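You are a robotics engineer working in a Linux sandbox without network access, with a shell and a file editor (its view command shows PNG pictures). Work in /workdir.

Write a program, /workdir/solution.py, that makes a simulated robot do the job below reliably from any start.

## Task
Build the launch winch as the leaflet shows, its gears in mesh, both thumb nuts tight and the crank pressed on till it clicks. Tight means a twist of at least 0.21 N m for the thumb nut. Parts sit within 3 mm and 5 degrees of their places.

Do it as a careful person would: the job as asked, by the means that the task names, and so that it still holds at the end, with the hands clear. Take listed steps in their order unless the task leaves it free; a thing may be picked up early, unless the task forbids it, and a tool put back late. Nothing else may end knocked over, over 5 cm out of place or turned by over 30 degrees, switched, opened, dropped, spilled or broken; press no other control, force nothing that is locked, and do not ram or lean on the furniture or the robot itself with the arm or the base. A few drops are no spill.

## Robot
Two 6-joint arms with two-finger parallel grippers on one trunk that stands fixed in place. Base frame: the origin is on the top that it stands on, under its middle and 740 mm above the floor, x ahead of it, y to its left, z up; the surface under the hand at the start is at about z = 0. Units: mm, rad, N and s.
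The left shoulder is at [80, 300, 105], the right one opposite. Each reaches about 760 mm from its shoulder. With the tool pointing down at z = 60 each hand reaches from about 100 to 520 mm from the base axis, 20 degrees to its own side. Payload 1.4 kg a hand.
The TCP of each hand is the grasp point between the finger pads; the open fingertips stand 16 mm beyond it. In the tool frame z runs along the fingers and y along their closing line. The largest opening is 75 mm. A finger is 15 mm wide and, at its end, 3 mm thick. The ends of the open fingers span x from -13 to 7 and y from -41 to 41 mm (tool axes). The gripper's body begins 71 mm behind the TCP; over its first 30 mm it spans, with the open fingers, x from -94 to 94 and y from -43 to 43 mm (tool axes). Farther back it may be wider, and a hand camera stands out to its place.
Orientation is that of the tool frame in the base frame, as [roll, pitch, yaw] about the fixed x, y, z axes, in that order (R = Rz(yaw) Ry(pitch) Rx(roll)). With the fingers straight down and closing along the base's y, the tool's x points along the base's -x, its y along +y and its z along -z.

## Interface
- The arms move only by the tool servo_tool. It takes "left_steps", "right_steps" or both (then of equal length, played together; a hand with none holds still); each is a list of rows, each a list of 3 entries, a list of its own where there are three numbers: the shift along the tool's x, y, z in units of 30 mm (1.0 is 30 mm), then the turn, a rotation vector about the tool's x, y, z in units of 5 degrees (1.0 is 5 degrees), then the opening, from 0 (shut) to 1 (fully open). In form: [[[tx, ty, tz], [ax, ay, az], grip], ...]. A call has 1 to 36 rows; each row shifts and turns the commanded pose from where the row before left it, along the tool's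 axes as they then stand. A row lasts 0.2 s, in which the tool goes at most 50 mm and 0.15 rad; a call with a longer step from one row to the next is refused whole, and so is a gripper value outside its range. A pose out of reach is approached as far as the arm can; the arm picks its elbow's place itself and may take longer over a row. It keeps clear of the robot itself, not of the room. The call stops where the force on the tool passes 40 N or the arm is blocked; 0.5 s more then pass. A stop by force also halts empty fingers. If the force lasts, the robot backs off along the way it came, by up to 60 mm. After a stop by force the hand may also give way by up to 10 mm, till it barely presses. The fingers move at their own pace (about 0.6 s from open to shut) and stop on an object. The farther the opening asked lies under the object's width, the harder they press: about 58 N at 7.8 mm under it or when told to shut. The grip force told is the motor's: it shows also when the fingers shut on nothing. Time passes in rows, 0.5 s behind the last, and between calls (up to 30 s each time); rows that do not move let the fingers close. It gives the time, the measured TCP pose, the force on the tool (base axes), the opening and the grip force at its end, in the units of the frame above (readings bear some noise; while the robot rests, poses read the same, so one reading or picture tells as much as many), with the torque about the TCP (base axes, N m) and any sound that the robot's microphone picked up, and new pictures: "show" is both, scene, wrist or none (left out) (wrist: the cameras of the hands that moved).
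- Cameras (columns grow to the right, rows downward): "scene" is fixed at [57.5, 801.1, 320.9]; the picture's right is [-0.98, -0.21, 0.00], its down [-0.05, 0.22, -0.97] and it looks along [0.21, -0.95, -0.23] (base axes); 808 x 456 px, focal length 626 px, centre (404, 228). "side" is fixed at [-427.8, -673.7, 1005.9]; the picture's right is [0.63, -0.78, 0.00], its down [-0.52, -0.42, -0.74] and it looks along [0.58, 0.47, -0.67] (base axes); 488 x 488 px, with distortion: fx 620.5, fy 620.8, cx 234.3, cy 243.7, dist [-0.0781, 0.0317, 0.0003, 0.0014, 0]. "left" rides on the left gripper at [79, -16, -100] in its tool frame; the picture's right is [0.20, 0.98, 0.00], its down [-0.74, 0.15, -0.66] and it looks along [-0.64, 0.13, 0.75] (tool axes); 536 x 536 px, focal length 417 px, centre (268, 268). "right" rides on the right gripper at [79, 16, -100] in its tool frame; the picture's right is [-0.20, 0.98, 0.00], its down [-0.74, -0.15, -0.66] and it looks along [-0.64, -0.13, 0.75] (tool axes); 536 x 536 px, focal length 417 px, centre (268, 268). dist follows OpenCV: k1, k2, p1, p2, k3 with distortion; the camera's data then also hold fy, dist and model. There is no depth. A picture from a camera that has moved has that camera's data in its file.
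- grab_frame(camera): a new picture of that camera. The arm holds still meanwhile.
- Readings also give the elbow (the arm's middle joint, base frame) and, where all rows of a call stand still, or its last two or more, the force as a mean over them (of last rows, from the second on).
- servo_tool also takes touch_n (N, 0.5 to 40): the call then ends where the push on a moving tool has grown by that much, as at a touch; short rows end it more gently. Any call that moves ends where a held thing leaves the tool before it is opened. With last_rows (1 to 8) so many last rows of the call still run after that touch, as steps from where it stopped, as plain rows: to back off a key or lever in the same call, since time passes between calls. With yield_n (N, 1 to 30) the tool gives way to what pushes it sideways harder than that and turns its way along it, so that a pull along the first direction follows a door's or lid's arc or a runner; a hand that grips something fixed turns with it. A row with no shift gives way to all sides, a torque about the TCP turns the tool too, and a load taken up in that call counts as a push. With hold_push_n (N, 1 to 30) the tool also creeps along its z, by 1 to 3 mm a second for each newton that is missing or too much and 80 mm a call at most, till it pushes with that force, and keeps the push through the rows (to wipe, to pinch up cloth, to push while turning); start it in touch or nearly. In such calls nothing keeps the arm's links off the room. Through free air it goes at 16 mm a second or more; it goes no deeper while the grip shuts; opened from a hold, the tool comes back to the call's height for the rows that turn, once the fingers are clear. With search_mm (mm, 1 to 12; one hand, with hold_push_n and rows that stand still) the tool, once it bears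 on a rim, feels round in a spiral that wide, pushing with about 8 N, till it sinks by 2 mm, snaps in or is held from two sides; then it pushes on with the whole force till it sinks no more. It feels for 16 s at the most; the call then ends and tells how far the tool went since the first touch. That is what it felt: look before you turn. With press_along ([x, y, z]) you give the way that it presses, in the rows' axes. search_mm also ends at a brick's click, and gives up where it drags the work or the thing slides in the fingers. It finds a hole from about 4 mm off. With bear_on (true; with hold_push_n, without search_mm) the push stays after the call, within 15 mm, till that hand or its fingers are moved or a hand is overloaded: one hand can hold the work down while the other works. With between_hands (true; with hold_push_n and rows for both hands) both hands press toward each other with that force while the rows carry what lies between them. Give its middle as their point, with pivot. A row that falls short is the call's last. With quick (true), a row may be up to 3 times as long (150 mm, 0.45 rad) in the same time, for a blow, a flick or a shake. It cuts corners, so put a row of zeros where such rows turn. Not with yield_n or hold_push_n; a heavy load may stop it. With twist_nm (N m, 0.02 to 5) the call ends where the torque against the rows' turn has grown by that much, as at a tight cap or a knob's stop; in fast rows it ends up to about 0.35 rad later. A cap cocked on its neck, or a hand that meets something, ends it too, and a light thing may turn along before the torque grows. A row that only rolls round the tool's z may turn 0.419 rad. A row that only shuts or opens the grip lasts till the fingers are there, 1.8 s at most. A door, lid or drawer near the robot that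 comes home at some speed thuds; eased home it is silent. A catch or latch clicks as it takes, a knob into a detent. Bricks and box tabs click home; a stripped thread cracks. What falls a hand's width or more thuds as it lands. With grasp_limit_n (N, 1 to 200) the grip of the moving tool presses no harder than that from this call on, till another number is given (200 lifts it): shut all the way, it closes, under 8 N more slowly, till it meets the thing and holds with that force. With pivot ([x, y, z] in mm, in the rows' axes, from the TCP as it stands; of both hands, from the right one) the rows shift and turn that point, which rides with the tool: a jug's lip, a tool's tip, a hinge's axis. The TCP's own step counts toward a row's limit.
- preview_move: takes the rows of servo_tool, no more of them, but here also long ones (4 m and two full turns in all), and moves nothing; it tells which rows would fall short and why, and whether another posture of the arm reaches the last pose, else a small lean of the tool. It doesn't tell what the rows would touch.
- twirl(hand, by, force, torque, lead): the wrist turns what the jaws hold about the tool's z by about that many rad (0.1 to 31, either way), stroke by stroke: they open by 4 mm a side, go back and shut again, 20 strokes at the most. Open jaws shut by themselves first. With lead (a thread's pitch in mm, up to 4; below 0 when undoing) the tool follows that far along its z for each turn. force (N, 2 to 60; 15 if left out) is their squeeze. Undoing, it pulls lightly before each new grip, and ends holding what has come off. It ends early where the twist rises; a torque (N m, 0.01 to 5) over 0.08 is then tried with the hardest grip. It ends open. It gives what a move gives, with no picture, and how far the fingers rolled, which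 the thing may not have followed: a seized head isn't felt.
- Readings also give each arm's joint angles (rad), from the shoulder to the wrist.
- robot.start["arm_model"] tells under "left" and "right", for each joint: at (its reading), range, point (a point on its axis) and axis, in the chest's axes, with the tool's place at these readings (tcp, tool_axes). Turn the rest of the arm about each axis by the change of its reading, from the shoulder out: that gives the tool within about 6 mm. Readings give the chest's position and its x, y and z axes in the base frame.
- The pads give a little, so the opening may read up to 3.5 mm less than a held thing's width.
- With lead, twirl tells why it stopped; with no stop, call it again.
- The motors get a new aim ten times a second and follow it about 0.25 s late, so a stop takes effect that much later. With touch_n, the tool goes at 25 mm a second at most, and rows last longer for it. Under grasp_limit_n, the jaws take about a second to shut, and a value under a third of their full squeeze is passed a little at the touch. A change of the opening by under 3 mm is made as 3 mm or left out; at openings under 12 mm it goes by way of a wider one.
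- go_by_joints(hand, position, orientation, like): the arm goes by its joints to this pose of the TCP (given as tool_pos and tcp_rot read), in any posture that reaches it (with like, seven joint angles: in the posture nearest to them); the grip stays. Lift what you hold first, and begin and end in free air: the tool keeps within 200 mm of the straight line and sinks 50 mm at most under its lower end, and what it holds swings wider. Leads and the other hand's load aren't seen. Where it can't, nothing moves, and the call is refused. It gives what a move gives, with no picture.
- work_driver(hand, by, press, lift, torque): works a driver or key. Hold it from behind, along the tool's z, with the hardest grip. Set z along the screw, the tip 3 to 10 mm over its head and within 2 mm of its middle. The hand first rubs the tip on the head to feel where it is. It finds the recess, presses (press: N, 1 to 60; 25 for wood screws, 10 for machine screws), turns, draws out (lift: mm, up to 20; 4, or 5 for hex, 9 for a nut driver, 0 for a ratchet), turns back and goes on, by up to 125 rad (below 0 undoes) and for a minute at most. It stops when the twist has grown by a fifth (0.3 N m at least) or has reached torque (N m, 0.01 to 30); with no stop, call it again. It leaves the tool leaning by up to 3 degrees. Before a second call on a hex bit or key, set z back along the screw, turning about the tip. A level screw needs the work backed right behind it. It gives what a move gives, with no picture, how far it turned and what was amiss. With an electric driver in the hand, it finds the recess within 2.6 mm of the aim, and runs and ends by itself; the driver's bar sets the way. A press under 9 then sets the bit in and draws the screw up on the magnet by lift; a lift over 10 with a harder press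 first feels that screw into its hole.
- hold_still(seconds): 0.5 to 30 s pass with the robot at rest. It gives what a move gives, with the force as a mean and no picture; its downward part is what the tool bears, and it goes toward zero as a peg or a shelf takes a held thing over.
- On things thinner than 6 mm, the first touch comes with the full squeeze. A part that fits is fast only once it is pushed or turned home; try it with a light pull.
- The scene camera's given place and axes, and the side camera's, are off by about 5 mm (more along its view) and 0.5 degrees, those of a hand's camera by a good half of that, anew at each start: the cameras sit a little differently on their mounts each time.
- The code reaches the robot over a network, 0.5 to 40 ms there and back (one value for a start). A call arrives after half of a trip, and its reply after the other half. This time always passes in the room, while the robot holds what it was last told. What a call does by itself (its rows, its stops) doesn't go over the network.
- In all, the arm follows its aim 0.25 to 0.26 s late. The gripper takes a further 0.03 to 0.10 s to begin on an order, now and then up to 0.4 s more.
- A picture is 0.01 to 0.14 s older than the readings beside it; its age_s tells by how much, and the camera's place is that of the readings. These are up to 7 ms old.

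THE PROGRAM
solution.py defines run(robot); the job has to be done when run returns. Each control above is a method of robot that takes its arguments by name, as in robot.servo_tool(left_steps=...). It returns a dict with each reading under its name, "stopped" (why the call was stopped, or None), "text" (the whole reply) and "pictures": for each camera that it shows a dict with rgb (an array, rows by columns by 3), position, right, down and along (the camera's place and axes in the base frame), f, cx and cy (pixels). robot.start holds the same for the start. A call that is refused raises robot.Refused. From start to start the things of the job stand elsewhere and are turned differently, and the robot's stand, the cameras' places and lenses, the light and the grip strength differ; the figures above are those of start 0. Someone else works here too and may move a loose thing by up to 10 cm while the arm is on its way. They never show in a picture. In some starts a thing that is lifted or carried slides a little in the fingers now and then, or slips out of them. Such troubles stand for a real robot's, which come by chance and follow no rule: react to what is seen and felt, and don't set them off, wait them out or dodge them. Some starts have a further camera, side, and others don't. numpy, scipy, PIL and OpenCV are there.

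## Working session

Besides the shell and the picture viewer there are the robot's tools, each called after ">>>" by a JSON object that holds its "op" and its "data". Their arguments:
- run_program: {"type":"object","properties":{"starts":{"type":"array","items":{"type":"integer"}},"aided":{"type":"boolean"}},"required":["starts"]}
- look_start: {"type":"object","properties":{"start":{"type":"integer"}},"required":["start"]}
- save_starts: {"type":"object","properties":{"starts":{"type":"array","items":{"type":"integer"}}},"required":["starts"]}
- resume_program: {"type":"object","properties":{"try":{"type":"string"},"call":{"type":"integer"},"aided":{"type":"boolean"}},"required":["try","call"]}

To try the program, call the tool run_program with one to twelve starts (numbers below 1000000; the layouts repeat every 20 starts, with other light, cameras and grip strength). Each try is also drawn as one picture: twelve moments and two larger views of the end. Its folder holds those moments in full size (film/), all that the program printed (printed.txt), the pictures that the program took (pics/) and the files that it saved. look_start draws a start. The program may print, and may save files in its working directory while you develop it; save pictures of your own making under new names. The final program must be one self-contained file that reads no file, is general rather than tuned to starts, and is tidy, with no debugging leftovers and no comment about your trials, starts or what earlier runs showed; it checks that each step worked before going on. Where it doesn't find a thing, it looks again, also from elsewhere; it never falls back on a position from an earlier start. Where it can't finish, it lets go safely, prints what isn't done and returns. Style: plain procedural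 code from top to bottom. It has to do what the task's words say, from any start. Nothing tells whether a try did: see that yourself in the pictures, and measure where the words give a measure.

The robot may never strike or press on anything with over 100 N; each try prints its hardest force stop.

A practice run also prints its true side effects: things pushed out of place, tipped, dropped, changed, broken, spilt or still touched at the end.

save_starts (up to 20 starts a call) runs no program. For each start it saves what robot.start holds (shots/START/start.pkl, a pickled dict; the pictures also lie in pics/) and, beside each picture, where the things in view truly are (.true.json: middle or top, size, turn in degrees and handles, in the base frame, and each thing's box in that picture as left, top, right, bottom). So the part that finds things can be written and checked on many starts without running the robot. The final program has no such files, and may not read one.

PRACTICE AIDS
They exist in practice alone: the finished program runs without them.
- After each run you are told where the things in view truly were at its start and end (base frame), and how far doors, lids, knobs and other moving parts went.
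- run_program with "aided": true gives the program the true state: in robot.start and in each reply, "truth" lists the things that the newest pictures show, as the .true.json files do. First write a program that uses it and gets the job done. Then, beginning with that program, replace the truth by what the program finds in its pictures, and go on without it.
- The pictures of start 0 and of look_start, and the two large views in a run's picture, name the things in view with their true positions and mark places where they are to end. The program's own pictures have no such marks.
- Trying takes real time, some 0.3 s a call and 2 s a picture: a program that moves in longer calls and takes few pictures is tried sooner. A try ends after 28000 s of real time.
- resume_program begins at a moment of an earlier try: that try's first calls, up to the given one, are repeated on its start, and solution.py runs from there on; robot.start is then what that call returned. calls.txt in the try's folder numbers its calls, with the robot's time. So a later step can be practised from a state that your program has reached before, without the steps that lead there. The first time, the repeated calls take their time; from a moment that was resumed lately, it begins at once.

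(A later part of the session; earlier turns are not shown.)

```bash
cd /workdir; cat src/i_plan.py; cat src/j_hands.py
```

```text
# ---------------------------------------------------------------- planning a carry

ANY_WAY, LENGTHWISE = np.arange(0, 360, 15) * DEG, np.array([0, 180]) * DEG


def grip(width, height, beyond, at=(0, 0), turn=None, headings=ANY_WAY, fits=True):
    """A place to hold a part by: its width, its axes in the part's, how far beyond the TCP it lies, whether it serves for fitting."""
    return SimpleNamespace(width=width, frame=pose((*at, height), 0 * Z if turn is None else turn), beyond=beyond,
                           headings=headings, flat=turn is not None, fits=fits)


BY_WHEEL = grip(60, 4.2, 5, fits=False)
BY_FACES = [grip(7.6, 3.8, 5, turn=unit(np.array([1, side, side])) * 120 * DEG, headings=LENGTHWISE, fits=False) for side in (1, -1)]
BY_ENDS = [grip(26, 4, beyond, (0, y), Z * np.pi / 2, LENGTHWISE, fits=False) for beyond in (7, 11) for y in (97, -97)]
GRIPS = {
    'axle': [grip(10, 52, 5), grip(10, 60, 11), grip(10, 42, 11)],
    'pinion': [grip(15.8, 50, 5), grip(10, 75, 11), grip(15.8, 45, 11)],
    'short spacer': [grip(18, 6.3, 11.5)],
    'tall spacer': [grip(18, 11, 8)],
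    'blue gear': [grip(16, 33, 5), grip(16, 38, 9), BY_WHEEL],
    'green gear': [grip(16, 28, 7.5), grip(16, 31, 10), BY_WHEEL],
    'drum': [grip(38.2, 25.6, 7), grip(38.2, 25.6, 10), grip(30.2, 16, 9), BY_WHEEL],
    'bridge': [grip(26, 4, beyond, (0, y), Z * np.pi / 2, LENGTHWISE, fits=not y)
               for beyond, y in ((8, 0), (12, 0), (12, 45), (12, -45))] + BY_ENDS[2:] + BY_FACES,
    'nut': [grip(27, 9.4, 9.5), grip(27, 9.4, 12.5, fits=False)],
    'crank': [grip(21.4, 11, 8, headings=LENGTHWISE), grip(12.8, 29.5, 11, (KNOB, 0)),
              *[grip(17, 8.5, 9, turn=X * side * np.pi / 2, headings=LENGTHWISE) for side in (1, -1)]],
}
LEANS, BEST_LEAN = range(-176, 181, 8), 8 * DEG
EITHER_WAY_UP = ('axle', 'short spacer', 'tall spacer')
# From what tilt, in degrees, a part surely settles on its foot when it is let go.
SETTLES = {'blue gear': 48, 'green gear': 52, 'drum': 48, 'nut': 20, 'short spacer': 35, 'tall spacer': 14, 'crank': 10}
PROPPED = 52
GAP, NARROW_GAP, HOVER = 7.0, 3.5, 24.0
# Beyond these leans the camera shows badly where a part is that is being fitted, which costs so much.
CLEAR_LEANS, UNCLEAR = (-27 * DEG, 50 * DEG), 20.0


def make_goal(T, entry, headings=ANY_WAY, period=0.0, swings=(0,), askew=0.35, holds=None):
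    """Where a part is to go, how far above that it starts to engage, and how it may be turned there.

    headings are turns about its own axis, swings about the upright. If its heading matters,
    period tells after what angle it fits again. askew bounds the slope of the fingers' closing line.
    holds, if given, are the only grips that serve.
    """
    turns = [inverse(T) @ turned_about(T, T[:3, 3], swing * Z) @ spin(Z, angle) for swing in swings for angle in headings]
    return SimpleNamespace(at=inverse(board_pose()) @ T, entry=entry, turns=np.array(turns), period=period, askew=askew, holds=holds)


def goal_pose(goal):
    return board_pose() @ goal.at


def plain_pose(part):
    """A part's pose without the turn about its own axis, where that doesn't matter for a grasp."""
    if part.kind in ('bridge', 'crank') or part.pose[2, 2] < -0.9:
        return part.pose
    return aligned(pose(part.pose[:3, 3]), part.pose[:3, 2])


def lean_of(tools):
    return np.arctan2(-tools[..., 2, 0], -tools[..., 2, 2])


def way_out(tools):
    """The direction nearest to straight up in which the open fingers can leave a part."""
    closing = tools[..., :3, 1]
    return unit(Z - closing * closing[..., 2:])


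def moved_out(tools, distance):
    tools = tools.copy()
    tools[..., :3, 3] += distance * way_out(tools)
    return tools


def tips_lack(arm, tools, opening, things):
    """How much higher these tool poses have to be for the fingertips to clear what is under them."""
    tips = hand_balls(arm, opening)[:24]
    return np.maximum(1.2 - np.minimum(room_over_ground(tools, tips), room_from(things, tools, tips)), 0)


def awkwardness(arm, stages, opening, things):
    """A cost for each of many tool poses, taken through these stages; inf where out of reach or blocked."""
    balls = hand_balls(arm, opening)
    tips, rest = balls[balls[:, 2] > 8], balls[balls[:, 2] <= 8]
    joints = [readings_for(arm, tools) for tools in stages]
    slack = np.min([leeway(arm, each) for each in joints], axis=0)
    costs = np.where(slack > JOINT_MARGIN, 0.15 / np.maximum(slack, 0.01), np.inf)
    room, guard = np.full((2, len(costs)), 30.0)
    for tools, each in zip(stages, joints):
        live = np.isfinite(costs)
        if live.any():
            at = tools[live]
            room[live] = np.min([room[live], room_from(things, at, rest), room_over_ground(at, rest),
                                 room_in_bounds(at, rest) + 8], axis=0)
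            guard[live] = np.minimum(guard[live], room_from_robot(arm, each[live], opening))
            touching = np.minimum(room_from(things, at, tips), room_over_ground(at, tips)) < 0.2
            costs[np.flatnonzero(live)[touching | (room[live] < 2.5) | (guard[live] < TIGHTEST)]] = np.inf
    costs += sum(setback(arm, tools) for tools in (stages[0], stages[-1])) + np.maximum(20 - guard, 0) ** 2 / 200
    return costs + 6 / np.maximum(room, 1) + np.abs(lean_of(stages[0]) - BEST_LEAN) / (32 * DEG) + 3 * np.abs(stages[0][:, 2, 1])


def best_place(arm, in_hand, width, goal, things):
    """The cost and the tool's pose for the best way to bring a part, held like this, to its goal."""
    tools = goal_pose(goal) @ goal.turns @ inverse(in_hand)
    tools = tools[(np.abs(tools[:, 2, 1]) < goal.askew) & (tools[:, 2, 2] < (0 if goal.entry or goal.holds else -0.55))]
    if not len(tools):
        return np.inf, None
    lack = np.minimum(tips_lack(arm, tools, width + GAP, things), 4.0)
    stages = [shifted(tools, up * Z) for up in np.linspace(0, goal.entry + HOVER, 3 + int(goal.entry / 20))]
    stages[0][:, 2, 3] += lack
    costs = awkwardness(arm, stages, width + GAP, things) + lack / 2
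    beyond = np.maximum(CLEAR_LEANS[0] - lean_of(tools), lean_of(tools) - CLEAR_LEANS[1]) * (goal.entry > 0)
    costs += np.where(beyond > 0, UNCLEAR + 0.3 * beyond / DEG, 0)
    lens = SimpleNamespace(**vars(arm.lens))
    lens.mask = hand_mask(lens, arm, width)
    marks = carry(board_pose(), edges_of('frame', np.eye(4), 500 * Z)[0][::4])
    for i in np.flatnonzero(costs < costs.min() + 2):
        camera = shifted(tools[i], goal.entry * Z) @ camera_mount(arm)
        near = np.linalg.norm(marks - camera[:3, 3], axis=1) < 300
        costs[i] += 20 / (10 + (in_sight(lens, project(lens, camera, marks)) & near).sum())
    return costs.min(), tools[costs.argmin()]


def best_carry(part, goal, gap, arms, but):
    """The easiest way for one hand to take a part to its goal, its fingers passing it by this gap; or None."""
    things, plain, best = obstacles(but or part), plain_pose(part), None
    options = [(abs(lean * DEG - BEST_LEAN) / (16 * DEG) * is_level(plain) + 0.6 * min(rank, 1), rank, lean, hold)
               for lean in LEANS for rank, hold in enumerate(goal.holds or GRIPS[part.kind]) if hold.fits or not goal.entry]
    for least, rank, lean, hold in sorted(options, key=lambda option: option[0]):
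        if best and best.cost < least + 0.9:
            break
        tools = plain @ hold.frame @ np.array([tool_turn(yaw, lean * DEG) for yaw in hold.headings]) @ pose(-hold.beyond * Z)
        tools = tools[(tools[:, 2, 2] < -0.5) & (np.abs(tools[:, 2, 1]) < 0.5)]
        for arm in (arms or world.arms.values()) if len(tools) else ():
            lack = tips_lack(arm, tools, hold.width + 2 * gap, things)
            picks = moved_out(tools, lack[:, None])
            fitting = (lack < 3.5) & (room_from([(part.kind, plain)], picks, hand_balls(arm, hold.width + 3)) > 0.5)
            if not fitting.any():
                continue
            picks, lack = picks[fitting], lack[fitting]
            costs = awkwardness(arm, [moved_out(picks, up) for up in (0, 18, 40)], hold.width + 2 * gap, things)
            alike = picks[:, :3, 0] @ tool_now(arm)[:3, 0]
            sight = np.linspace((0, 0, hold.beyond, 0), (*arm.mount[:3, 3] - 40 * Z, 0), 14)[2:-3]
            costs += np.maximum(2 - room_from(things, picks, sight) / 8, 0)
            costs += 0.6 * min(rank, 1) + lack / 4 + 0.2 * (1 - alike) - 0.7 * (alike > np.cos(6 * DEG))
            for i in np.argsort(costs)[:3 if part.kind in ('crank', 'bridge') else 1]:
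                if costs[i] < (best.cost if best else np.inf):
                    cost = costs[i] + best_place(arm, inverse(picks[i]) @ plain, hold.width, goal, things)[0]
                    if cost < (best.cost if best else np.inf):
                        best = SimpleNamespace(cost=cost, arm=arm, tool=picks[i], pose=part.pose, hold=hold, goal=goal, gap=gap)
    return best


def plan_carry(part, goal, gap=GAP, arms=None, but=None):
    """The best carry; a lying part whose ends are alike is taken to lie whichever way round suits better."""
    plan = best_carry(part, goal, gap, arms, but)
    if part.kind in EITHER_WAY_UP and abs(part.pose[2, 2]) < 0.7:
        twin = new_part(part.kind, part.pose @ pose(2 * middle_of(part.kind), np.pi * X))
        other = best_carry(twin, goal, gap, arms, but or part)
        if other and (not plan or other.cost < plan.cost):
            plan = other
    return plan


def free_spots(part):
    """Spots on the mat where a part has room round it."""
    spots = np.array([board_pose() @ pose((*xy, BOARD_TOP)) for xy in BOARD_MIDDLE + grid(300, 20)
                      if (np.abs(xy - BOARD_MIDDLE) < BOARD_HALF - 45).all()])
    girth = max(p.radius for p in solids(part.kind)) if part.pose[2, 2] > 0.5 else 30
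    return spots[room_from(obstacles(but=part), spots, np.array([[0, 0, 8, girth], [0, 0, 40, girth]])) > 22, :3, 3]


def resting(kind, turn, spot):
    """A part in this orientation with its middle over a spot that it rests on."""
    T = pose(-carry(turn, middle_of(kind))) @ turn
    return shifted(T, spot - carry(T, skin(kind))[:, 2].min() * Z)


def bridge_rest(roll):
    """The goal for laying the bridge on its rests, rolled by so many degrees, so that it settles in their middle."""
    T = resting('bridge', spin(Y, roll * DEG), BRIDGE_REST + 8 * np.sin(roll * DEG) * X)
    return make_goal(board_pose() @ T, 0, LENGTHWISE, askew=0.7 if roll == PROPPED else 0.35)


def bridge_on_end(side, yaw):
    """The goal for standing the bridge just beyond one of its rests, its underside leaning toward them."""
    turn = spin(X, -side * 84 * DEG) @ spin(Z, yaw)
    return make_goal(board_pose() @ resting('bridge', turn, (BRIDGE_REST[0], side * 96, BOARD_TOP)), 0, (0,), holds=BY_ENDS)


def standing_stops(kind, spot):
    """Goals for standing a part on a spot: upright, or so little tilted that it settles."""
    stops = [make_goal(pose(spot), 0)]
    if kind in SETTLES:
        headings = np.array([-105, -90, -75, 75, 90, 105]) * DEG if kind == 'crank' else ANY_WAY
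        stops.append(make_goal(resting(kind, spin(Y, SETTLES[kind] * DEG), spot), 0, headings, swings=ANY_WAY[::2]))
    return stops


def lying_stops(part, spot, outward):
    """Goals for laying a part on a spot so that it points another way."""
    turn = pose(turn=turn_of(plain_pose(part)))
    return [make_goal(resting(part.kind, spin(Z, outward + way - heading(turn[:3, 2])) @ turn, spot), 0,
                      (0,) if part.kind == 'crank' else ANY_WAY) for way in (0, np.pi)]


def on_its_head(part):
    return part.pose[2, 2] < -0.7 and part.kind not in EITHER_WAY_UP and (part.kind == 'crank' or part.pose[2, 2] < -0.9)


def tipping_stops(part, spot):
    """Goals for letting a part go that lies on its head, so far tipped that it falls on its side; the surest first."""
    if part.kind != 'crank':
        return [make_goal(resting(part.kind, spin(Y, (TILTS[part.kind][-2] + less) * DEG), spot), 0, swings=ANY_WAY[::2])
                for less in (0, 7, 14)]
    turn = pose(turn=turn_of(part.pose))
    return [make_goal(resting('crank', spin(unit(turn[:3, 0] * [1, 1, 0]), roll * DEG) @ turn, spot), 0, (0,), swings=ANY_WAY[::2], askew=0.7)
            for roll in (38, -38, 28, -28)]


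def cheapest(plans):
    return min(filter(None, plans), key=lambda plan: plan.cost, default=None)


def relay_spots(part, goal):
    """Free spots that are handy between a part and its goal, well apart, the handiest first."""
    def reach(point):
        return np.array([np.linalg.norm((point - arm.points[0])[:2]) for arm in world.arms.values()])

    def stretch(spot):
        ends = place_of(part), goal_pose(goal)[:3, 3]
        return sum(np.maximum(reach(spot), reach(end)).min() + 0.3 * abs(reach(spot)[reach(end).argmin()] - 320)
                   for end in ends) + 0.1 * np.linalg.norm(spot - ends[0])

    spots = []
    for spot in sorted(free_spots(part), key=stretch):
        if len(spots) < 8 and all(np.linalg.norm(spot - other) > 55 for other in spots):
            spots.append(spot)
    return spots


def best_relay(part, goal, gap):
    """A carry to a free spot from where the part can go on to its goal or is nearer to that; or None."""
    def via(first, onward, otherwise):
        first.cost = first.cost / 2 + (onward.cost if onward else otherwise)
        return first

    if part.kind == 'bridge':
        stops = ([bridge_on_end(side, yaw) for side in (1, -1) for yaw in LENGTHWISE] if on_its_head(part)
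                 else [bridge_rest(roll) for roll in (0, PROPPED)])
        return cheapest(plan_carry(part, stop, gap) for stop in stops) or plan_carry(part, bridge_rest(180), gap)
    spots, relays = relay_spots(part, goal), []
    if on_its_head(part):
        plans = (plan_carry(part, stop, gap) for stops in zip(*[tipping_stops(part, spot) for spot in spots[:4]]) for stop in stops)
        return next(filter(None, plans), None)
    for rank, spot in enumerate(spots if part.kind != 'axle' else ()):
        first = cheapest(plan_carry(part, stop, gap) for stop in standing_stops(part.kind, spot))
        if first:
            relays.append(via(first, plan_carry(new_part(part.kind, pose(spot)), goal, but=part), 60 + rank))
        if rank > 0 and any(relay.cost < UNCLEAR for relay in relays):
            return cheapest(relays)
    for rank, spot in enumerate(spots if part.pose[2, 2] < 0.7 else ()):
        foot = min((arm.points[0] for arm in world.arms.values()), key=lambda point: np.linalg.norm(point - spot))
        for stop in lying_stops(part, spot, heading(spot - foot)):
            first, there = plan_carry(part, stop, gap), new_part(part.kind, goal_pose(stop))
            onward = [goal] if part.kind == 'axle' else standing_stops(part.kind, spot)
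            if first:
                relays.append(via(first, cheapest(plan_carry(there, each, but=part) for each in onward), 70 + rank))
        if rank > 0 and any(relay.cost < 50 for relay in relays):
            break
    return cheapest(relays)
# ---------------------------------------------------------------- taking hold

def centred(in_hand, hold):
    """The axes of the held spot once the fingers have shut on it, and the part's pose in the hand then."""
    T = in_hand @ hold.frame
    T = aligned(T, unit(T[:3, 2] * [1, 0, 1]))
    T[1, 3] = 0
    spot = axes_pose([np.cross(Y, T[:3, 2]), Y, T[:3, 2]], T[:3, 3])
    if hold.flat:
        T = spot @ spin(Z, np.pi * (T[1, 1] < 0))
    return spot, T @ inverse(hold.frame)


def doubt_about(spot, T, spread):
    """The covariance, in a pose's own axes, for shifts and turns of this spread in another spot's axes."""
    M = inverse(T) @ spot
    A = np.kron(np.eye(2), M[:3, :3])
    A[:3, 3:] = np.cross(M[:3, 3], M[:3, :3].T).T
    return A @ np.diag(np.square(spread)) @ A.T


def slides_seen(view, kind, in_hand, spot, down):
    """The poses that a part has most likely slid or swung to between the fingers."""
    mount = camera_mount(view.arm)
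    points, ways = edges_of(kind, in_hand, mount[:3, 3])
    shown = ~hidden_by(kind, in_hand, mount[:3, 3], carry(in_hand, points), -0.15)
    points, ways = (each[shown][::1 + shown.sum() // 130] for each in (points, ways))
    down = unit(down * [1, 0, 1])
    shifts = np.array([way * (down + aside * np.cross(Y, down)) for way in np.arange(-6, 26, 0.8) for aside in np.arange(-3, 4) * 0.06])
    trials = []
    for angle in np.arange(-30, 31, 1.5):
        T = spot @ spin(Y, angle * DEG) @ inverse(spot) @ in_hand
        normals = pixels_and_normals(view, inverse(T) @ mount, points, ways)[1]
        moved = carry(T, points) + shifts[:, None]
        pixels, weights = project(view, mount, moved), before_hand(view, mount, moved) * rarity(normals)
        step = np.linalg.norm(sample(view.tones, pixels + 1.5 * normals) - sample(view.tones, pixels - 1.5 * normals), axis=2)
        scores = (np.minimum(step, 1.0) * weights).sum(1) / (weights.sum(1) + 0.2) - 0.001 * abs(angle)
        trials.append((scores.max(), shifted(T, shifts[scores.argmax()])))
    return [T for _, T in sorted(trials, key=lambda trial: -trial[0])[:3]]


def measure_held(view):
    """Fits the held part in the picture, also where it has slid in the fingers."""
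    held = view.arm.held
    tool, others = view.camera @ inverse(camera_mount(view.arm)), things_in(view, but=held)
    yaw = 0.4 if held.hold.flat else 5

    def fit(start, centre, slide, turn):
        spot, centre = centred(centre, held.hold)
        doubt = doubt_about(spot, centre, (slide, 0.3, slide, 0.4 * DEG, turn * DEG, yaw * DEG))
        T, found = fit_part(view, held.kind, tool @ start, doubt, others, tool @ centre)
        return found, inverse(tool) @ T

    held.found, T = fit(held.pose, held.taken, 1.0, 1.5)
    if held.found < 0.7:
        starts = slides_seen(view, held.kind, held.pose, centred(held.pose, held.hold)[0], -tool[2, :3])
        found, slid = max([fit(start, start, 1.0, 2.0) for start in starts] + [(0, T)], key=lambda each: each[0])
        if found > max(held.found + 0.15, 0.55):
            held.found, held.taken, T = found, slid, slid
    if held.found > 0.45:
        held.pose = T


def look(arm, about=True):
    """Takes a picture and brings what is known of the arm, its load and (if asked) the loose parts up to date."""
    view = photograph(arm)
    if arm.held:
        measure_held(view)
    view.registered = (world.board_found and (register(view) > 0 or register(view, play=7) > 0)
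                       or arm.grey is None and find_board(view))
    if view.registered:
        arm.slip = view.camera @ inverse(true_tool(arm, view.joints) @ camera_mount(arm))
        balance_white(view)
    view.camera = tool_now(arm) @ camera_mount(arm)
    if arm.grey is not None:
        view.paints, view.hue = paints(view)
        if about:
            see_parts(view)
            see_axles(view)
            if 'axle' in world.astray:
                see_stray_axles(view)
    return view


def held_pose(arm):
    return tool_now(arm) @ arm.held.pose


def seen_again(view, part):
    """The part as a close picture shows it. If it seems sunk, or the frame is out of sight, its height corrects the arm's."""
    others = obstacles(but=part)
    if part.view != view.number and part.kind in COLOUR:
        fit = fit_lying(view, part.kind, [part.pose], others, covered_by(view, others), 14)
        if fit[0] > LIKELY:
            note_part(view, *fit)
    for T in matched(view, part.kind, [part.pose], others, 14) if part.view != view.number else ():
        T, merit = stands_at(view, part.kind, T, others, 2.0)
        if merit > 0.68:
            note_part(view, merit, part.kind, T)
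    seen = [other for other in loose_parts(part.kind) if other.view == view.number
            and np.linalg.norm(place_of(other) - place_of(part)) < 130]
    if not any(other is part for other in seen):
        gone_astray(part.kind, place_of(part))
        if part.view != view.number:
            forget(part)
    if not seen:
        raise Trouble(f'the {part.kind} is not where it was')
    part = min(seen, key=lambda other: np.linalg.norm(place_of(other) - place_of(part)))
    gap = part.pose[2, 3] - laid(view, part.kind, part.pose, obstacles(but=part))[2, 3]
    if -7 < gap < (0 if view.registered else 7):
        view.arm.slip, part.pose = shifted(view.arm.slip, -gap * Z), shifted(part.pose, -gap * Z)
    return part


def reach_down(arm, tool):
    """Brings the open fingers round a part, feeling their way."""
    glide(arm, moved_out(tool, 28))
    for out in (12, 4, 0, 0):
        if miss(arm, tool) > 1.0 and feel(arm, moved_out(tool, out), 4, 9):
            rise(arm, 2.5)
            if miss(arm, tool) > 6:
                raise Trouble('the fingers met something over the part')
            break
    if world.reply[arm.hand + '_contact_force'][2] > 3.5:
        rise(arm, 2)


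def take_hold(arm, kind, in_hand, hold):
    """Shuts the fingers on a part that has this pose in the hand."""
    in_hand = centred(in_hand, hold)[1]
    arm.held = SimpleNamespace(kind=kind, pose=in_hand, taken=in_hand, hold=hold, found=0.0, fingers=finger_depths(arm, hold.width))
    set_opening(arm, 0)
    if not holding(arm):
        raise Trouble(f'the {kind} is not in the fingers')


def close_on(arm, part, hold):
    """Shuts the fingers on a part, a second time if the picture doesn't show it square between them."""
    for last in (False, True):
        take_hold(arm, part.kind, inverse(tool_now(arm)) @ part.pose, hold)
        look(arm, about=False)
        if last or arm.held.found + FAINT.get(part.kind, 0) > 0.61:
            return
        set_opening(arm, hold.width + GAP)


def pick_up(part, plan):
    """Takes a part by the planned grasp, after a close look, and lifts it clear."""
    arm, kind = plan.arm, part.kind
    for _ in range(4):
        over, wide = moved_out(plan.tool, 40), min(plan.hold.width + 2 * plan.gap + 16, FULL_OPENING)
        cramped = room_from(obstacles(), over[None], hand_balls(arm, wide))[0] < 5
        travel(arm, over, plan.hold.width + 2 * plan.gap if cramped else wide)
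        part = seen_again(look(arm), part)
        plan = part.kind == kind and (plan_carry(part, plan.goal, plan.gap, [arm]) or plan_carry(part, plan.goal, NARROW_GAP, [arm]))
        if not plan:
            raise Trouble(f'the {kind} cannot be taken as it lies')
        if miss(arm, moved_out(plan.tool, 40)) < 20:
            break
    else:
        raise Trouble(f'the {kind} does not hold still')
    part.pose, arm.grip = plan.pose, (plan.hold.width + 2 * plan.gap) / FULL_OPENING
    reach_down(arm, plan.tool)
    forget(part)
    close_on(arm, part, plan.hold)
    for out, pace in ((18, 6), (22, 12)):
        glide(arm, moved_out(tool_now(arm), out), pace)
    if not holding(arm):
        raise Trouble(f'the {kind} has left the fingers')


def let_go(arm, up):
    """Opens the fingers and lifts the hand clear; the part is taken to be where it was held."""
    part = new_part(arm.held.kind, held_pose(arm))
    set_opening(arm, arm.held.hold.width + GAP)
    arm.held = None
    world.parts.append(part)
    glide(arm, moved_out(tool_now(arm), up), 8)
    return part


# ---------------------------------------------------------------- a part that no grasp fits

STROKE = 45.0


def shove_lines(part):
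    """Lines along which a fingertip may push a part: what that gains in room, the start and the way."""
    points, things = carry(part.pose, skin(part.kind)), obstacles(but=part)
    balls, lines = np.c_[points, np.zeros(len(points))], []
    inward = unit((carry(board_pose(), (-80, 0, 0)) - place_of(part)) * [1, 1, 0])
    for yaw in ANY_WAY:
        way, across = spin(Z, yaw)[:3, :2].T
        moves = np.array([pose(share * STROKE * way + 2.5 * Z) for share in (0, 0.25, 0.5, 0.75)])
        room = np.minimum(rooms_from(things, moves, balls[points[:, 2] > points[:, 2].min() + 3]), room_in_bounds(moves, balls)[:, None])
        if room.min() > min(room[0].min() - 1.5, 3) and room_over_ground(moves, balls).min() > -2:
            rear = points[points @ way < (points @ way).min() + 1.5].mean(0)
            rear[2] = max(points[:, 2].min() + 2.5, rear[2] - 6)
            gain = room[-1].min() + 3 * room[-1].mean() + 6 * way @ inward + world.chance.uniform(0, 5 * tries_at(part))
            gain += 30 * abs(way @ part.pose[:3, 1]) * (on_its_head(part) or part.kind == 'bridge')
            lines += [(gain - abs(aside) / 2, rear - 11 * way + aside * across, way) for aside in (0, 5, -5, 9, -9)]
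    return lines


def best_shove(part, arms):
    """The arm, its tool's pose and the way for pushing a part to where it has more room."""
    turns = np.array([tool_turn(yaw, lean * DEG) @ pose((-0.7, 0, -15)) for yaw in ANY_WAY for lean in (-16, 8, 32)])
    own, options = [(part.kind, part.pose)], []
    for gain, start, way in sorted(shove_lines(part), key=lambda line: -line[0]):
        for arm in arms if len(options) < 12 else ():
            tools, balls = shifted(turns, start), hand_balls(arm, 0)
            tools = tools[(room_from(own, tools, balls) > 2) & (room_from(own, shifted(tools, 14 * way), balls[:24]) < -1)]
            if len(tools):
                stages = [shifted(tools, shift) for shift in (0 * Z, STROKE * way / 2, STROKE * way, 20 * Z, 40 * Z)]
                costs = awkwardness(arm, stages, 0, obstacles(but=part)) + world.chance.uniform(0, 2)
                if np.isfinite(costs.min()):
                    options.append((costs.min() - gain / 3, arm, tools[costs.argmin()], way))
    if not options:
        raise Trouble(f'the {part.kind} cannot be taken as it lies')
    return min(options, key=lambda option: option[0])[1:]


def shove(part):
    """Pushes a part a short way with the shut fingertips, and looks where it has got to."""
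    arm, tool, way = best_shove(part, world.arms.values())
    travel(arm, shifted(tool, 40 * Z), 0)
    before = place_of(part)
    look(arm)
    tool = shifted(tool, place_of(part) - before)
    if any(feel(arm, shifted(tool, up * Z), 4, 8) for up in (12, 3, 0)):
        rise(arm, 3)
    feel(arm, shifted(tool_now(arm), STROKE * way), 3, 7)
    glide(arm, shifted(tool_now(arm), 3 * (Z - way)), 4)
    lift_out(arm, 45)
    forget(part)
    gone_astray(part.kind, place_of(part) + STROKE * way / 2)
    look_closely(world.missed)
```

```bash
cd /workdir; cat src/k_fit.py src/l_fasten.py src/m_job.py
```

```text
# ---------------------------------------------------------------- fitting a part

def tool_over(arm, goal, height, aside=(0, 0)):
    """The tool's pose, near its present one, that has the held part this high over its place."""
    seat = goal_pose(goal)
    T = aligned(held_pose(arm), seat[:3, 2])
    if goal.period:
        T = T @ spin(Z, wrapped(offset(T, seat)[5], goal.period))
    T[:3, 3] = seat[:3, 3] + (*aside, height)
    return T @ inverse(arm.held.pose)


def height_over(arm, goal):
    return held_pose(arm)[2, 3] - goal_pose(goal)[2, 3]


def off_line(arm, goal, aside=(0, 0)):
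    """How far the held part's foot is from being in line with its place, in mm; turns count as well."""
    gap = offset(held_pose(arm), tool_over(arm, goal, height_over(arm, goal), aside) @ arm.held.pose)
    lever = 90 if arm.held.kind == 'bridge' else 35
    return max(np.linalg.norm(gap[:3]), lever * np.linalg.norm(gap[3:]))


def bring(arm, goal):
    """Carries the held part to high over its place; again if it has slid in the fingers meanwhile."""
    for _ in range(4):
        taken = arm.held.taken
        cost, tool = best_place(arm, arm.held.pose, arm.held.hold.width, goal, obstacles())
        if not np.isfinite(cost):
            raise Trouble(f'the {arm.held.kind} cannot be set down as it is held')
        travel(arm, shifted(tool, (goal.entry + HOVER) * Z))
        look(arm, about=False)
        if not holding(arm):
            raise Trouble(f'the {arm.held.kind} has left the fingers')
        if arm.held.taken is taken:
            return


def line_up(arm, goal, aside):
    """Comes down in steps to just over where the part engages, correcting by a picture at each."""
    clearest = 0.0
    for gap, within in ((14, 0), (8, 0), (4.5, 0.7), (3.5, 0.8), (3, 0.9), (2.5, 1.0), (2.5, 1.2), (2.5, 0)):
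        if gap > height_over(arm, goal) - goal.entry + 2 and gap > 5:
            continue
        target = tool_over(arm, goal, goal.entry + gap, aside)
        if gap < 5:
            target = between(tool_over_here(arm, goal, goal.entry + gap), target, 0.75)
        if feel(arm, target, 4, 8):
            rise(arm, 8)
        look(arm, about=False)
        clearest = max(clearest, arm.held.found)
        if off_line(arm, goal, aside) < within:
            break
    if clearest < 0.48:
        raise Trouble(f'the {arm.held.kind} is not to be seen in the fingers')


def tool_over_here(arm, goal, height):
    return shifted(tool_now(arm), (height - height_over(arm, goal)) * Z)


def lower(arm, goal, height, pace, push):
    """Lowers the held part straight down to this height over its place; tells whether it met something first."""
    return feel(arm, tool_over_here(arm, goal, height), pace, push)


def engaged(arm, goal):
    """Whether a picture shows the held part some way into its place."""
    look(arm, about=False)
    if off_line(arm, goal) > 8:
        raise Trouble(f'the {arm.held.kind} has swerved')
    return height_over(arm, goal) < goal.entry - 0.58 * min(6.0, goal.entry)


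def engage(arm, goal):
    """Gets the held part into its hole or onto its shaft; if it stays on the rim, again, feeling round and aiming aside.

    Where the rim is felt higher than it was seen, the goal is taken to be that much higher.
    """
    for attempt, aside in enumerate([(0, 0), (0, 0), (1.2, 0), (-0.6, 1.1), (-0.6, -1.1), (0, 0), (0.6, 1.1), (0.6, -1.1), (-1.2, 0)]):
        line_up(arm, goal, aside)
        met = lower(arm, goal, goal.entry - min(6.0, goal.entry) - 1, 1.5, 6)
        if engaged(arm, goal):
            return
        if not met and height_over(arm, goal) < goal.entry - 1.5:
            lower(arm, goal, height_over(arm, goal) - 3.5, 1.5, 4)
            if engaged(arm, goal):
                return
        rim = height_over(arm, goal) - goal.entry
        if attempt % 2 and rim < 4:
            send(arm, [row(arm)] * 2, hold_push_n=8, search_mm=5, press_along=(-tool_now(arm)[2, :3]).tolist())
            if engaged(arm, goal):
                return
        goal.at = shifted(goal.at, np.clip(rim - 1, 0, 3) * Z)
        rise(arm, 11, 6)
        look(arm, about=False)
    raise Trouble(f'the {arm.held.kind} does not go in')


def wiggle(arm, angle):
    """Turns the held part to and fro about its own axis."""
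    part, tool = held_pose(arm), tool_now(arm)
    turns = [turned_about(tool, part[:3, 3], part[:3, 2] * angle * share) for share in (0.5, 1, 0.5, 0, -0.5, -1, -0.5, 0)]
    send(arm, rows_to(arm, turns, 1.0), twist_nm=0.8)


def slide_home(arm, goal):
    """Lowers an engaged part till it sits, working it to and fro where it sticks."""
    for attempt in range(7):
        if height_over(arm, goal) > 13:
            lower(arm, goal, 11, 4, 12)
        lower(arm, goal, -3, 1.5, 7)
        look(arm, about=False)
        lack = tips_lack(arm, tool_over_here(arm, goal, 0)[None], arm.held.hold.width, obstacles())[0]
        near_enough = 5.0 if arm.held.kind == 'crank' else max(1.8 + np.clip(lack - 1, 0, 4), 3.5 * (attempt > 1))
        if height_over(arm, goal) < near_enough:
            rise(arm, 1.5)
            return
        rise(arm, 2)
        wiggle(arm, (1 if arm.held.kind == 'bridge' else 7) * DEG)
    raise Trouble(f'the {arm.held.kind} does not go home')


def swing_down(arm):
    """Swings the bridge, held at one end and standing on the other, down onto its rests; it turns between the fingers."""
    bridge, tool = held_pose(arm), tool_now(arm)
    foot = min(carry(bridge, [(0, y, 3.8) for y in (118, -118)]), key=lambda end: end[2])
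    held = carry(bridge, arm.held.hold.frame[:3, 3])
    swing, righting = turn_of(aligned(bridge, Z) @ inverse(bridge)), turn_of(aligned(tool, -Z) @ inverse(tool))
    tools = []
    for share in np.linspace(0, 1, 19)[1:]:
        spot = foot + carry(pose(turn=share * swing), held - foot) + 22 * share ** 4 * Z
        tools.append(pose(spot, share * righting) @ pose(-held) @ tool)
    if send(arm, rows_to(arm, tools, 8) + [row(arm)]):
        raise Trouble('the bridge met something as it was laid down')
    feel(arm, shifted(tool_now(arm), -14 * Z), 2, 5)
    lying = shifted(turned_about(bridge, foot, swing), 14 * Z)
    arm.held.pose = inverse(tool_now(arm)) @ lying


def put_down(arm, goal):
    """Sets the held part down on a free spot."""
    bring(arm, goal)
    if not lower(arm, goal, 8, 4, 8):
        lower(arm, goal, -6, 1.5, 5)
    if arm.held.kind == 'bridge' and abs(held_pose(arm)[2, 1]) > 0.9:
        swing_down(arm)
    rise(arm, 1)
    part = let_go(arm, 40)
    gone_astray(part.kind, place_of(part))
    look(arm)


def set_aside(arm):
    """Sets the held part down on the mat, as nearly upright as the grip allows."""
    held = new_part(arm.held.kind, held_pose(arm))
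    spots = sorted(free_spots(held), key=lambda spot: np.linalg.norm(spot - place_of(held))
                   + 2 * abs(np.linalg.norm((spot - arm.points[0])[:2]) - 300))
    upright, hanging = aligned(held.pose, Z), aligned(tool_now(arm), -Z) @ arm.held.pose
    if held.kind == 'bridge':
        goals = [bridge_rest(roll) for roll in (0, PROPPED, 180)]
    else:
        goals = [make_goal(resting(held.kind, pose(turn=turn_of(between(upright, hanging, share))), spot), 0, (0,), swings=ANY_WAY)
                 for share in (0, 0.25, 0.5, 0.75, 1) for spot in spots[:24:4]]
    for goal in goals:
        if np.isfinite(best_place(arm, arm.held.pose, arm.held.hold.width, goal, obstacles())[0]):
            return put_down(arm, goal)
    raise Trouble(f'there is no room to set the {held.kind} down')
# ---------------------------------------------------------------- the nuts and the crank

PITCH, NUT_WIDTH, THREAD = 1.25, 27.0, 8.0
TWIST = 0.42
HUB_TOP, SNAP = 17.1, 2.0


def round_nut(seat, height, yaws):
    """The tool's poses for holding a nut that is this high over its seat."""
    return np.array([pose(seat + (height + 18.5) * Z) @ tool_turn(yaw, 0) for yaw in np.atleast_1d(yaws)])


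def best_sweep(nut, seat):
    """The arm that can turn farthest round a nut, and its headings from a stroke's start to its end."""
    yaws, sweeps = np.arange(720, 0, -7.5) * DEG, []
    for arm in world.arms.values():
        stages = [round_nut(seat, height, yaws) for height in (0, 12, 30)]
        costs = awkwardness(arm, stages, NUT_WIDTH + 2 * GAP, obstacles(but=nut))
        for count in (21, 17, 13, 9):
            worst = np.lib.stride_tricks.sliding_window_view(costs, count).max(1)
            sweeps.append((worst.min() - count / 3 + arm.parked, arm, yaws[worst.argmin():][:count]))
    cost, arm, yaws = min(sweeps, key=lambda sweep: sweep[0])
    if not np.isfinite(cost):
        raise Trouble('the nut is out of reach')
    return arm, yaws


def twist_felt(arm):
    return world.reply[arm.hand + '_wrist_torque'][2]


def grip_nut(arm, tool, opening):
    """Brings the open fingers round the nut and closes them."""
    for _ in range(3):
        if miss(arm, tool) > 2:
            glide(arm, tool, 6)
    if abs(set_opening(arm, opening) - NUT_WIDTH + 1.5) > 3:
        raise Trouble('the nut is not between the fingers')


def tighten(arm, free):
    """Turns the gripped nut on, a little at a time, till the twist beyond the free one is enough; tells whether it is."""
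    twists = []
    for _ in range(22):
        send(arm, [row(arm, np.r_[0, 0, 0, 0, 0, 2.5 * DEG]), row(arm), row(arm)])
        twists.append(twist_felt(arm) - free)
        if len(twists) > 2 and np.mean(twists[-2:]) > TWIST:
            return True
    return np.mean(twists[-5:]) > 0.7 * TWIST


def screw_down(nut):
    """Turns a nut down its stud, stroke by stroke, and tightens it."""
    seat = carry(board_pose(), (0, nut.step.y, nut.step.seat - THREAD))
    arm, yaws = best_sweep(nut, seat)
    height, free, seated = nut.pose[2, 3] - seat[2], [0.04], False
    travel(arm, round_nut(seat, height + 24, yaws[0])[0], NUT_WIDTH + 2 * GAP)
    look(arm, about=False)
    if feel(arm, round_nut(seat, height + 8, yaws[0])[0], 4, 8) or feel(arm, round_nut(seat, height, yaws[0])[0], 3, 8):
        raise Trouble('the fingers met something over the nut')
    for stroke in range(round(2.5 * THREAD / PITCH * 2 * np.pi / np.ptp(yaws))):
        if (stroke % 4 == 0 or seated) and check_place(look(arm, about=False), nut):
            seat = carry(board_pose(), (0, nut.step.y, nut.step.seat - THREAD))
            height = (height + nut.pose[2, 3] - seat[2]) / 2
        seated &= height < 2
        grip_nut(arm, round_nut(seat, height, yaws[0])[0], 0 if seated else NUT_WIDTH - 3.5)
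        before, tight = tool_now(arm), seated and tighten(arm, np.median(free))
        if not seated:
            seated = bool(send(arm, rows_to(arm, round_nut(seat, height - 0.3, yaws[1:]), 12), twist_nm=0.16))
            free += [] if seated else [twist_felt(arm)]
        turned = offset(before, tool_now(arm))[5]
        height = max(height - turned * PITCH / (2 * np.pi), 0)
        nut.pose[2, 3] = seat[2] + height
        set_opening(arm, NUT_WIDTH + 2 * GAP)
        if tight:
            return rise(arm, 30)
        back = yaws[yaws > yaws[0] - max(turned, 0.01)][::-1]
        send(arm, rows_to(arm, round_nut(seat, height, back), 12) + [row(arm)])
    raise Trouble('the nut does not get tight')


def press_home(crank):
    """Presses on the crank's hub with shut fingers till it clicks."""
    top = carry(board_pose(), (0, crank.step.y, crank.step.seat + HUB_TOP))
    tools = np.array([pose(top) @ tool_turn(yaw, lean * DEG) @ pose((-0.7, 0, -15)) for yaw in ANY_WAY for lean in (0, 8)])
    options = [(cost + arm.parked + abs(tool[2, 0]) * 5, arm, tool) for arm in world.arms.values() for cost, tool
               in zip(awkwardness(arm, [shifted(tools, up * Z) for up in (4, 20, 40)], 0, obstacles()), tools)]
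    cost, arm, tool = min(options, key=lambda option: option[0])
    if not np.isfinite(cost):
        raise Trouble('the crank is out of reach')
    world.sounds = ''
    travel(arm, shifted(tool, 40 * Z))
    set_opening(arm, 0)
    for push in (24, 33):
        for up in (18, 8, 4):
            look(arm, about=False)
            feel(arm, shifted(tool, up * Z), 4, 8)
        feel(arm, shifted(tool_now(arm), -36 * Z), 1.5, push)
        rise(arm, shifted(tool, 36 * Z)[2, 3] - tool_now(arm)[2, 3], 8)
        if 'snap' in world.sounds or 'click' in world.sounds:
            crank.pose[2, 3] = top[2] - HUB_TOP - SNAP
            return
    raise Trouble('the crank does not click')
# ---------------------------------------------------------------- the job

SHAFT_FOOT = PLATE_TOP - HOLE_DEPTH
AXLE_TOP, PINION_TOP, BRIDGE_TOP = SHAFT_FOOT + 70, SHAFT_FOOT + 84, POST_TOP + 8
ATTEMPTS = 12


def make_step(kind, y, seat, mouth, driver=None):
    """A part, its place along the frame, and its foot's height where it comes to rest and where it engages."""
    return SimpleNamespace(kind=kind, y=y, seat=seat, mouth=mouth, driver=driver)


STEPS = [*[make_step('axle', y, SHAFT_FOOT, PLATE_TOP) for y in HOLES[1:]],
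         make_step('pinion', HOLES[0], SHAFT_FOOT, PLATE_TOP),
         make_step('short spacer', HOLES[2], PLATE_TOP, AXLE_TOP),
         make_step('tall spacer', HOLES[3], PLATE_TOP, AXLE_TOP),
         make_step('blue gear', HOLES[1], PLATE_TOP, AXLE_TOP, driver='pinion'),
         make_step('green gear', HOLES[2], PLATE_TOP + 9, AXLE_TOP, driver='blue gear'),
         make_step('drum', HOLES[3], PLATE_TOP + 18, AXLE_TOP, driver='green gear'),
         make_step('bridge', 0, POST_TOP, PINION_TOP),
         *[make_step('nut', y, BRIDGE_TOP + THREAD, STUD_TOP) for y in POSTS],
         make_step('crank', HOLES[0], BRIDGE_TOP + 2.4 + SNAP, PINION_TOP)]
FASTEN = {'nut': screw_down, 'crank': press_home}


def goal_of(step):
    """A step's goal; a gear is to come with its gaps facing its driver's teeth."""
    seat, entry = board_pose() @ pose((0, step.y, step.seat)), step.mouth - step.seat
    if step.driver:
        driver = next(part for part in world.parts if part.fixed and part.kind == step.driver)
        phase = wrapped(heading((inverse(board_pose()) @ driver.pose)[:3, 0]) + FIRST_TOOTH[12] + np.pi / 2, 2 * np.pi / 12)
        return make_goal(seat @ spin(Z, np.pi / 2 - phase * 12 / 28 - FIRST_TOOTH[28] - np.pi / 28), entry, period=2 * np.pi / 28)
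    return make_goal(seat, entry, (0,), 2 * np.pi) if step.kind == 'bridge' else make_goal(seat, entry)


def fetch(kind, goal):
    """Takes a part of this kind so that it can go to its goal, by way of free spots if need be. Gives the arm."""
    relays = 0
    for _ in range(10):
        part = locate(kind, goal_pose(goal)[:3, 3])
        plan = plan_carry(part, goal)
        if not plan or plan.cost > UNCLEAR and relays < 3:
            if part.distance > NEAR:
                inspect(part)
                continue
            plan = (cheapest((plan, best_relay(part, goal, GAP)))
                    or plan_carry(part, goal, NARROW_GAP) or best_relay(part, goal, NARROW_GAP))
        if not plan or tries_at(part) == 5 and not is_level(part.pose):
            shove(part)
            continue
        pick_up(part, plan)
        if plan.goal is goal:
            return plan.arm
        put_down(plan.arm, plan.goal)
        relays += 1
    raise Trouble(f'the {kind} cannot be brought within reach')


def confirm(part, view=None):
    """Makes sure that a fitted part is in its place, by this picture or by some closer ones."""
    denials = 0
    for _ in range(7):
        if view and check_place(view, part):
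            return
        denials += bool(view and view.registered)
        if denials > 3:
            forget(part)
            gone_astray(part.kind, place_of(part))
            raise Trouble(f'the {part.kind} has not stayed in its place')
        view = look_closely(place_of(part))
    raise Trouble(f'the place of the {part.kind} is not to be made out')


def note_fitted(part, step):
    """Enters a part as a step's, in its place."""
    part.pose = aligned(part.pose, Z)
    part.pose[:3, 3] = carry(board_pose(), (0, step.y, step.seat))
    part.fixed, part.step, world.tried = True, step, []
    if step.kind != 'axle' or sum(axle.kind == 'axle' and (axle.fixed or in_rack(axle)) for axle in world.parts) > 2:
        world.astray.discard(step.kind)


def fallen_into_place(step):
    """A step's part if it was lost near its place and a close look shows it there; else None."""
    seat = goal_pose(goal_of(step))
    if step.kind not in world.astray or world.missed is None or np.linalg.norm((world.missed - seat[:3, 3])[:2]) > 40:
        return None
    view = look_closely(carry(seat, middle_of(step.kind)))
    there = [part for part in loose_parts(step.kind) if np.linalg.norm(part.pose[:3, 3] - seat[:3, 3]) < 6]
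    others = [(kind, T) for kind, T in obstacles() if not any(T is part.pose for part in there)]
    for yaw in (ANY_WAY if step.kind == 'crank' else [0]) if view else ():
        T, merit = stands_at(view, step.kind, seat @ spin(Z, yaw), others)
        if merit > 0.7 and abs(T[2, 3] - seat[2, 3]) < 2.5:
            for part in there:
                forget(part)
            world.parts.append(new_part(step.kind, T))
            note_fitted(world.parts[-1], step)
            return world.parts[-1]
    return None


def set_in(step):
    """Fetches a step's part, fits it, and sees that it stays there."""
    goal = goal_of(step)
    arm = fetch(step.kind, goal)
    bring(arm, goal)
    engage(arm, goal)
    slide_home(arm, goal)
    part = let_go(arm, 24 + goal.entry / 4)
    note_fitted(part, step)
    confirm(part, look(arm, about=False))
    return part


def do_step(step):
    """Does what is left of one step of the leaflet."""
    part = next((part for part in world.parts if part.step is step), None)
    if part:
        confirm(part)
    else:
        part = fallen_into_place(step) or set_in(step)
    if step.kind in FASTEN:
        FASTEN[step.kind](part)


def persist(action, *arguments):
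    """Does something, trying again after a mishap."""
    for attempt in range(ATTEMPTS):
        try:
            if attempt:
                recover()
            return action(*arguments)
        except (Trouble, world.robot.Refused, ValueError, cv2.error) as trouble:
            print(f'Trying again: {trouble}.')
            if world.aim:
                world.aim[0].failures.append(world.aim[1])
            world.aim = None
    raise Trouble('there were too many mishaps')


def recover():
    """After a mishap: notes a part that was lost, lifts the hands clear and sets down what they still hold."""
    allow_for_shift()
    for arm in world.arms.values():
        if arm.held and not holding(arm):
            gone_astray(arm.held.kind, held_pose(arm)[:3, 3])
            arm.held = None
        if not arm.held and world.reply[arm.hand + '_grasp_force'] > 5:
            set_opening(arm, opening_of(arm) + GAP)
        lowest = carry(tool_now(arm), moving_balls(arm, opening_of(arm))[:, :3])[:, 2].min()
        if not arm.parked and lowest < PINION_TOP + 10:
            lift_out(arm, PINION_TOP + 10 - lowest)
        if arm.held:
            set_aside(arm)


def begin(robot):
    """Sets up what is known of the arms and their cameras."""
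    start = robot.start
    world.robot, world.reply, world.parts, world.pictures, world.sounds = robot, start, [], 0, ''
    world.board_found, world.astray, world.missed, world.tried, world.aim = False, set(), None, [], None
    world.chance = np.random.default_rng(0)
    world.state = np.zeros(2 * ARM_STATES + 4)
    world.doubt = np.diag(np.r_[ARM_DOUBT, ARM_DOUBT, BOARD_DOUBT] ** 2)
    world.arms = {hand: make_arm(start, hand) for hand in HANDS}
    world.farthest = max(read_tool(hand)[0, 3] for hand in HANDS) + 40
    for arm in world.arms.values():
        view = make_view(arm, start['pictures'][arm.hand])
        calibrate_mount(view)
        arm.lens = SimpleNamespace(size=view.size, focal=view.focal, centre=view.centre, mask=view.mask)


def clear_away():
    for arm in world.arms.values():
        park(arm)


def run(robot):
    begin(robot)
    undone = list(STEPS)
    try:
        persist(get_bearings)
        persist(survey)
        while undone:
            persist(do_step, undone[0])
            undone.pop(0)
        print('The winch is built.')
    except Trouble as trouble:
        print(f'Giving up, as {trouble}. Not done: ' + ', '.join(step.kind for step in undone))
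    try:
        if undone:
            persist(recover)
        persist(clear_away)
    except Trouble:
        print('The hands could not be taken clear.')
```

```bash
cd /workdir; cat tf; cat x3.py; cat dbg.py; grep -n -i "stop" runs/028_start127/calls.txt | head -20; grep -n "Trying" runs/028_start127/printed.txt runs/028_start114/printed.txt
```

```text
#!/bin/bash
grep -v "glide\|feel\|grip_nut\|opening\|follow\| ! set_in\| ! do_step" /workdir/runs/$1/trace.txt | awk -v a=$2 '{n=substr($1,2)+0; if(n>=a) print}' | sed 's/slip \[[^]]*\] //; s/ [0-9.]*s$//' | cut -c1-150 | uniq | head -$3
LAST = 13
traced('check_place', lambda r, t, view, part, *a: say('check', part.kind, r, '%.2f' % part.merit, rel(part.pose)))
traced('tighten', lambda r, t, arm, free: say('tighten', r, free, twist_felt(arm)))
traced('grip_nut', lambda r, t, arm, *a: say('  grip_nut', rel(tool_now(arm)), twist_felt(arm)))
traced('set_in', lambda r, t, step: mark('set_in'))
traced('do_step', lambda r, t, step: None)
traced('recover', lambda r, t: mark('recovered'))
traced('shove', lambda r, t, part: mark('shove'))
traced('best_shove', lambda r, t, part, arms: say('best_shove', part.kind, rel(part.pose), r[0].hand, rel(r[1]), r[2]))
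traced('locate', lambda r, t, *a: say('locate', r.kind, '%.2f d%.0f' % (r.merit, r.distance), rel(r.pose)))
traced('fallen_into_place', lambda r, t, *a: r and say('FALLEN INTO PLACE'))
traced('route', lambda r, t, arm, goal: arm.held and say('route', 'low' if len(r) == 4 else 'high', np.round(true_tool(arm, np.array(r))[:, 2, 3]), '%.1fs' % t))
def job():
    if not hasattr(world, 'done'):
        persist(get_bearings); persist(survey); world.done = 0; mark('survey')
        for p in world.parts: say(p.kind, round(p.merit, 2), rel(p.pose))
    for p in world.parts:
        if p.step: p.step = next(s for s in STEPS if (s.kind, s.y) == (p.step.kind, p.step.y))
    try:
        for step in STEPS[world.done:LAST]:
            say('=== STEP', step.kind, step.y)
            persist(do_step, step)
            world.done += 1; mark('done')
        print('ALL DONE')
    except Trouble:
        print('GAVE UP', world.done); persist(recover)
    persist(clear_away)
ATTEMPTS = 7
_locate, _lost = locate, []
def locate(*a):
    if len(_lost) > 1: raise Trouble('ABORT')
    try: return _locate(*a)
    except Trouble as e:
        _lost.extend([1] * ('to be found' in str(e))); raise
# ---- dev hook
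import pickle, copy, time, traceback, os, zlib, resource
_log = open('log.z', 'wb')
def keep(e): pickle.dump(zlib.compress(pickle.dumps(e), 1), _log); _log.flush()
np.set_printoptions(suppress=True, linewidth=200, precision=2)
class Logger:
    def __init__(s, robot):
        s.robot = robot; s.start = robot.start; s.Refused = robot.Refused; s.n = 0; s.first = 0; keep(dict(start=robot.start))
    def __getattr__(s, name):
        f = getattr(s.robot, name)
        def g(**k):
            snap = snapshot() if k.get('show') == 'wrist' else None
            t = time.time(); r = f(**k); s.n += 1
            if 'heard' in r.get('text', ''): say('   HEARD', r['text'][r['text'].index('heard'):][:60].replace('\n', ' '))
            slim = dict(r, pictures={c: {a: b for a, b in p.items() if a != 'rgb'} for c, p in r.get('pictures', {}).items()})
            keep(dict(n=s.n, m=s.n - s.first, name=name, args=k, reply=slim, snap=snap, real=time.time() - t))
            return r
        return g
_trace = open('trace.txt', 'w')
def say(*a): print('#%d' % world.robot.n, *a, file=_trace, flush=True)
def snapshot(): return pickle.dumps({k: v for k, v in vars(world).items() if k not in ('robot', 'reply')})
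def mark(name):
    keep(dict(mark=world.robot.n, name=name, snap=snapshot())); say('MARK', name, 'clock %.0f' % world.reply['clock'])
def rel(T):
    B = inverse(board_pose()) @ T
    return '[%.1f %.1f %.1f | %.1f %.1f yaw %.1f]' % (*B[:3, 3], *(np.arcsin(B[:2, 2]) / DEG), heading(B[:3, 0]) / DEG)
def forces(arm):
    r = world.reply; return 'F%s w%.1f' % (np.round(r[arm.hand + '_contact_force'], 1), r[arm.hand + '_grip_width'])
def traced(name, after):
    f = globals()[name]
    def g(*a, **k):
        t = time.time()
        try: r = f(*a, **k)
        except Trouble as e: say('  !', name, e); raise
        except (ValueError, cv2.error): say('  ! BUG', traceback.format_exc()); raise
        after(r, time.time() - t, *a, **k); return r
    globals()[name] = g
def _look(v, t, arm, *a, **k):
    h = arm.held
    say('look', arm.hand[0], 'pic', v.number, 'reg' if v.registered else 'NOREG', 'slip', offset(true_tool(arm, v.joints), tool_now(arm))[:3],
        *(('held %.2f' % h.found, rel(held_pose(arm)), 'inhand', offset(h.taken, h.pose) / np.r_[1, 1, 1, DEG, DEG, DEG]) if h else ('tool', rel(tool_now(arm)))), '%.1fs' % t)
def _glide(r, t, arm, tool, *a, **k):
    say('  glide err', (tool_now(arm)[:3, 3] - tool[:3, 3]), '%.1fdeg' % (np.linalg.norm(offset(tool, tool_now(arm))[3:]) / DEG), rel(held_pose(arm)) if arm.held else '', forces(arm))
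def _feel(r, t, arm, tool, pace, push):
    say('  feel', pace, push, 'TOUCH(%s)' % world.reply['stopped'][:60] if r else '', 'err', (tool_now(arm)[:3, 3] - tool[:3, 3]), '%.1fdeg' % (np.linalg.norm(offset(tool, tool_now(arm))[3:]) / DEG), rel(held_pose(arm)) if arm.held else '', forces(arm))
traced('look', _look); traced('glide', _glide); traced('feel', _feel)
for _n in ('wiggle',): traced(_n, lambda r, t, arm, *a, _n=_n: say(' ', _n, world.reply['stopped'], rel(held_pose(arm)), forces(arm)))
for _n in ('pick_up', 'bring', 'engage', 'slide_home', 'put_down'): traced(_n, lambda r, t, *a, _n=_n: mark(_n))
traced('best_relay', lambda r, t, *a: say('relay', r and (r.arm.hand, '%.1f' % r.cost, rel(goal_pose(r.goal))), '%.1fs' % t))
traced('follow', lambda r, t, arm, tool: say('follow', arm.hand[0], rel(tool), 'miss %.1f' % miss(arm, tool), forces(arm)))
traced('plan_carry', lambda p, t, part, *a, **k: say('plan', part.kind, rel(part.pose), p and '%s cost %.1f lean %.0f' % (p.arm.hand, p.cost, np.arctan2(-p.tool[2, 0], -p.tool[2, 2]) / DEG), '%.1fs' % t) if 'but' not in k else None)
traced('set_opening', lambda r, t, arm, o: say('  opening', o, forces(arm)))
def print(*a, **k):
    import builtins
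    builtins.print(*(a if k else [' '.join(map(str, a)).replace('Trying again: ', '').replace('the arm was stopped: stopped in', '')[:70]]), **k)
def run(robot):
    L = Logger(robot); t0 = time.time(); world.robot = L
    try:
        if 'RESUME' in globals():
            f = open('/workdir/runs/%s/log.z' % RESUME[0], 'rb')
            while f.peek(1):
                e = pickle.loads(zlib.decompress(pickle.load(f)))
                if e.get('mark') == RESUME[1]: snap = e['snap']
            vars(world).update(pickle.loads(snap)); world.reply = robot.start; L.n = L.first = RESUME[1]
        else: begin(L)
        job()
    except Exception: say(traceback.format_exc()); print(traceback.format_exc()[-300:])
    print('real %.0f cpu %.0f MB %.0f calls %d clock %.0f' % (time.time() - t0, time.process_time(), resource.getrusage(0).ru_maxrss / 1024, L.n, world.reply['clock']))
```

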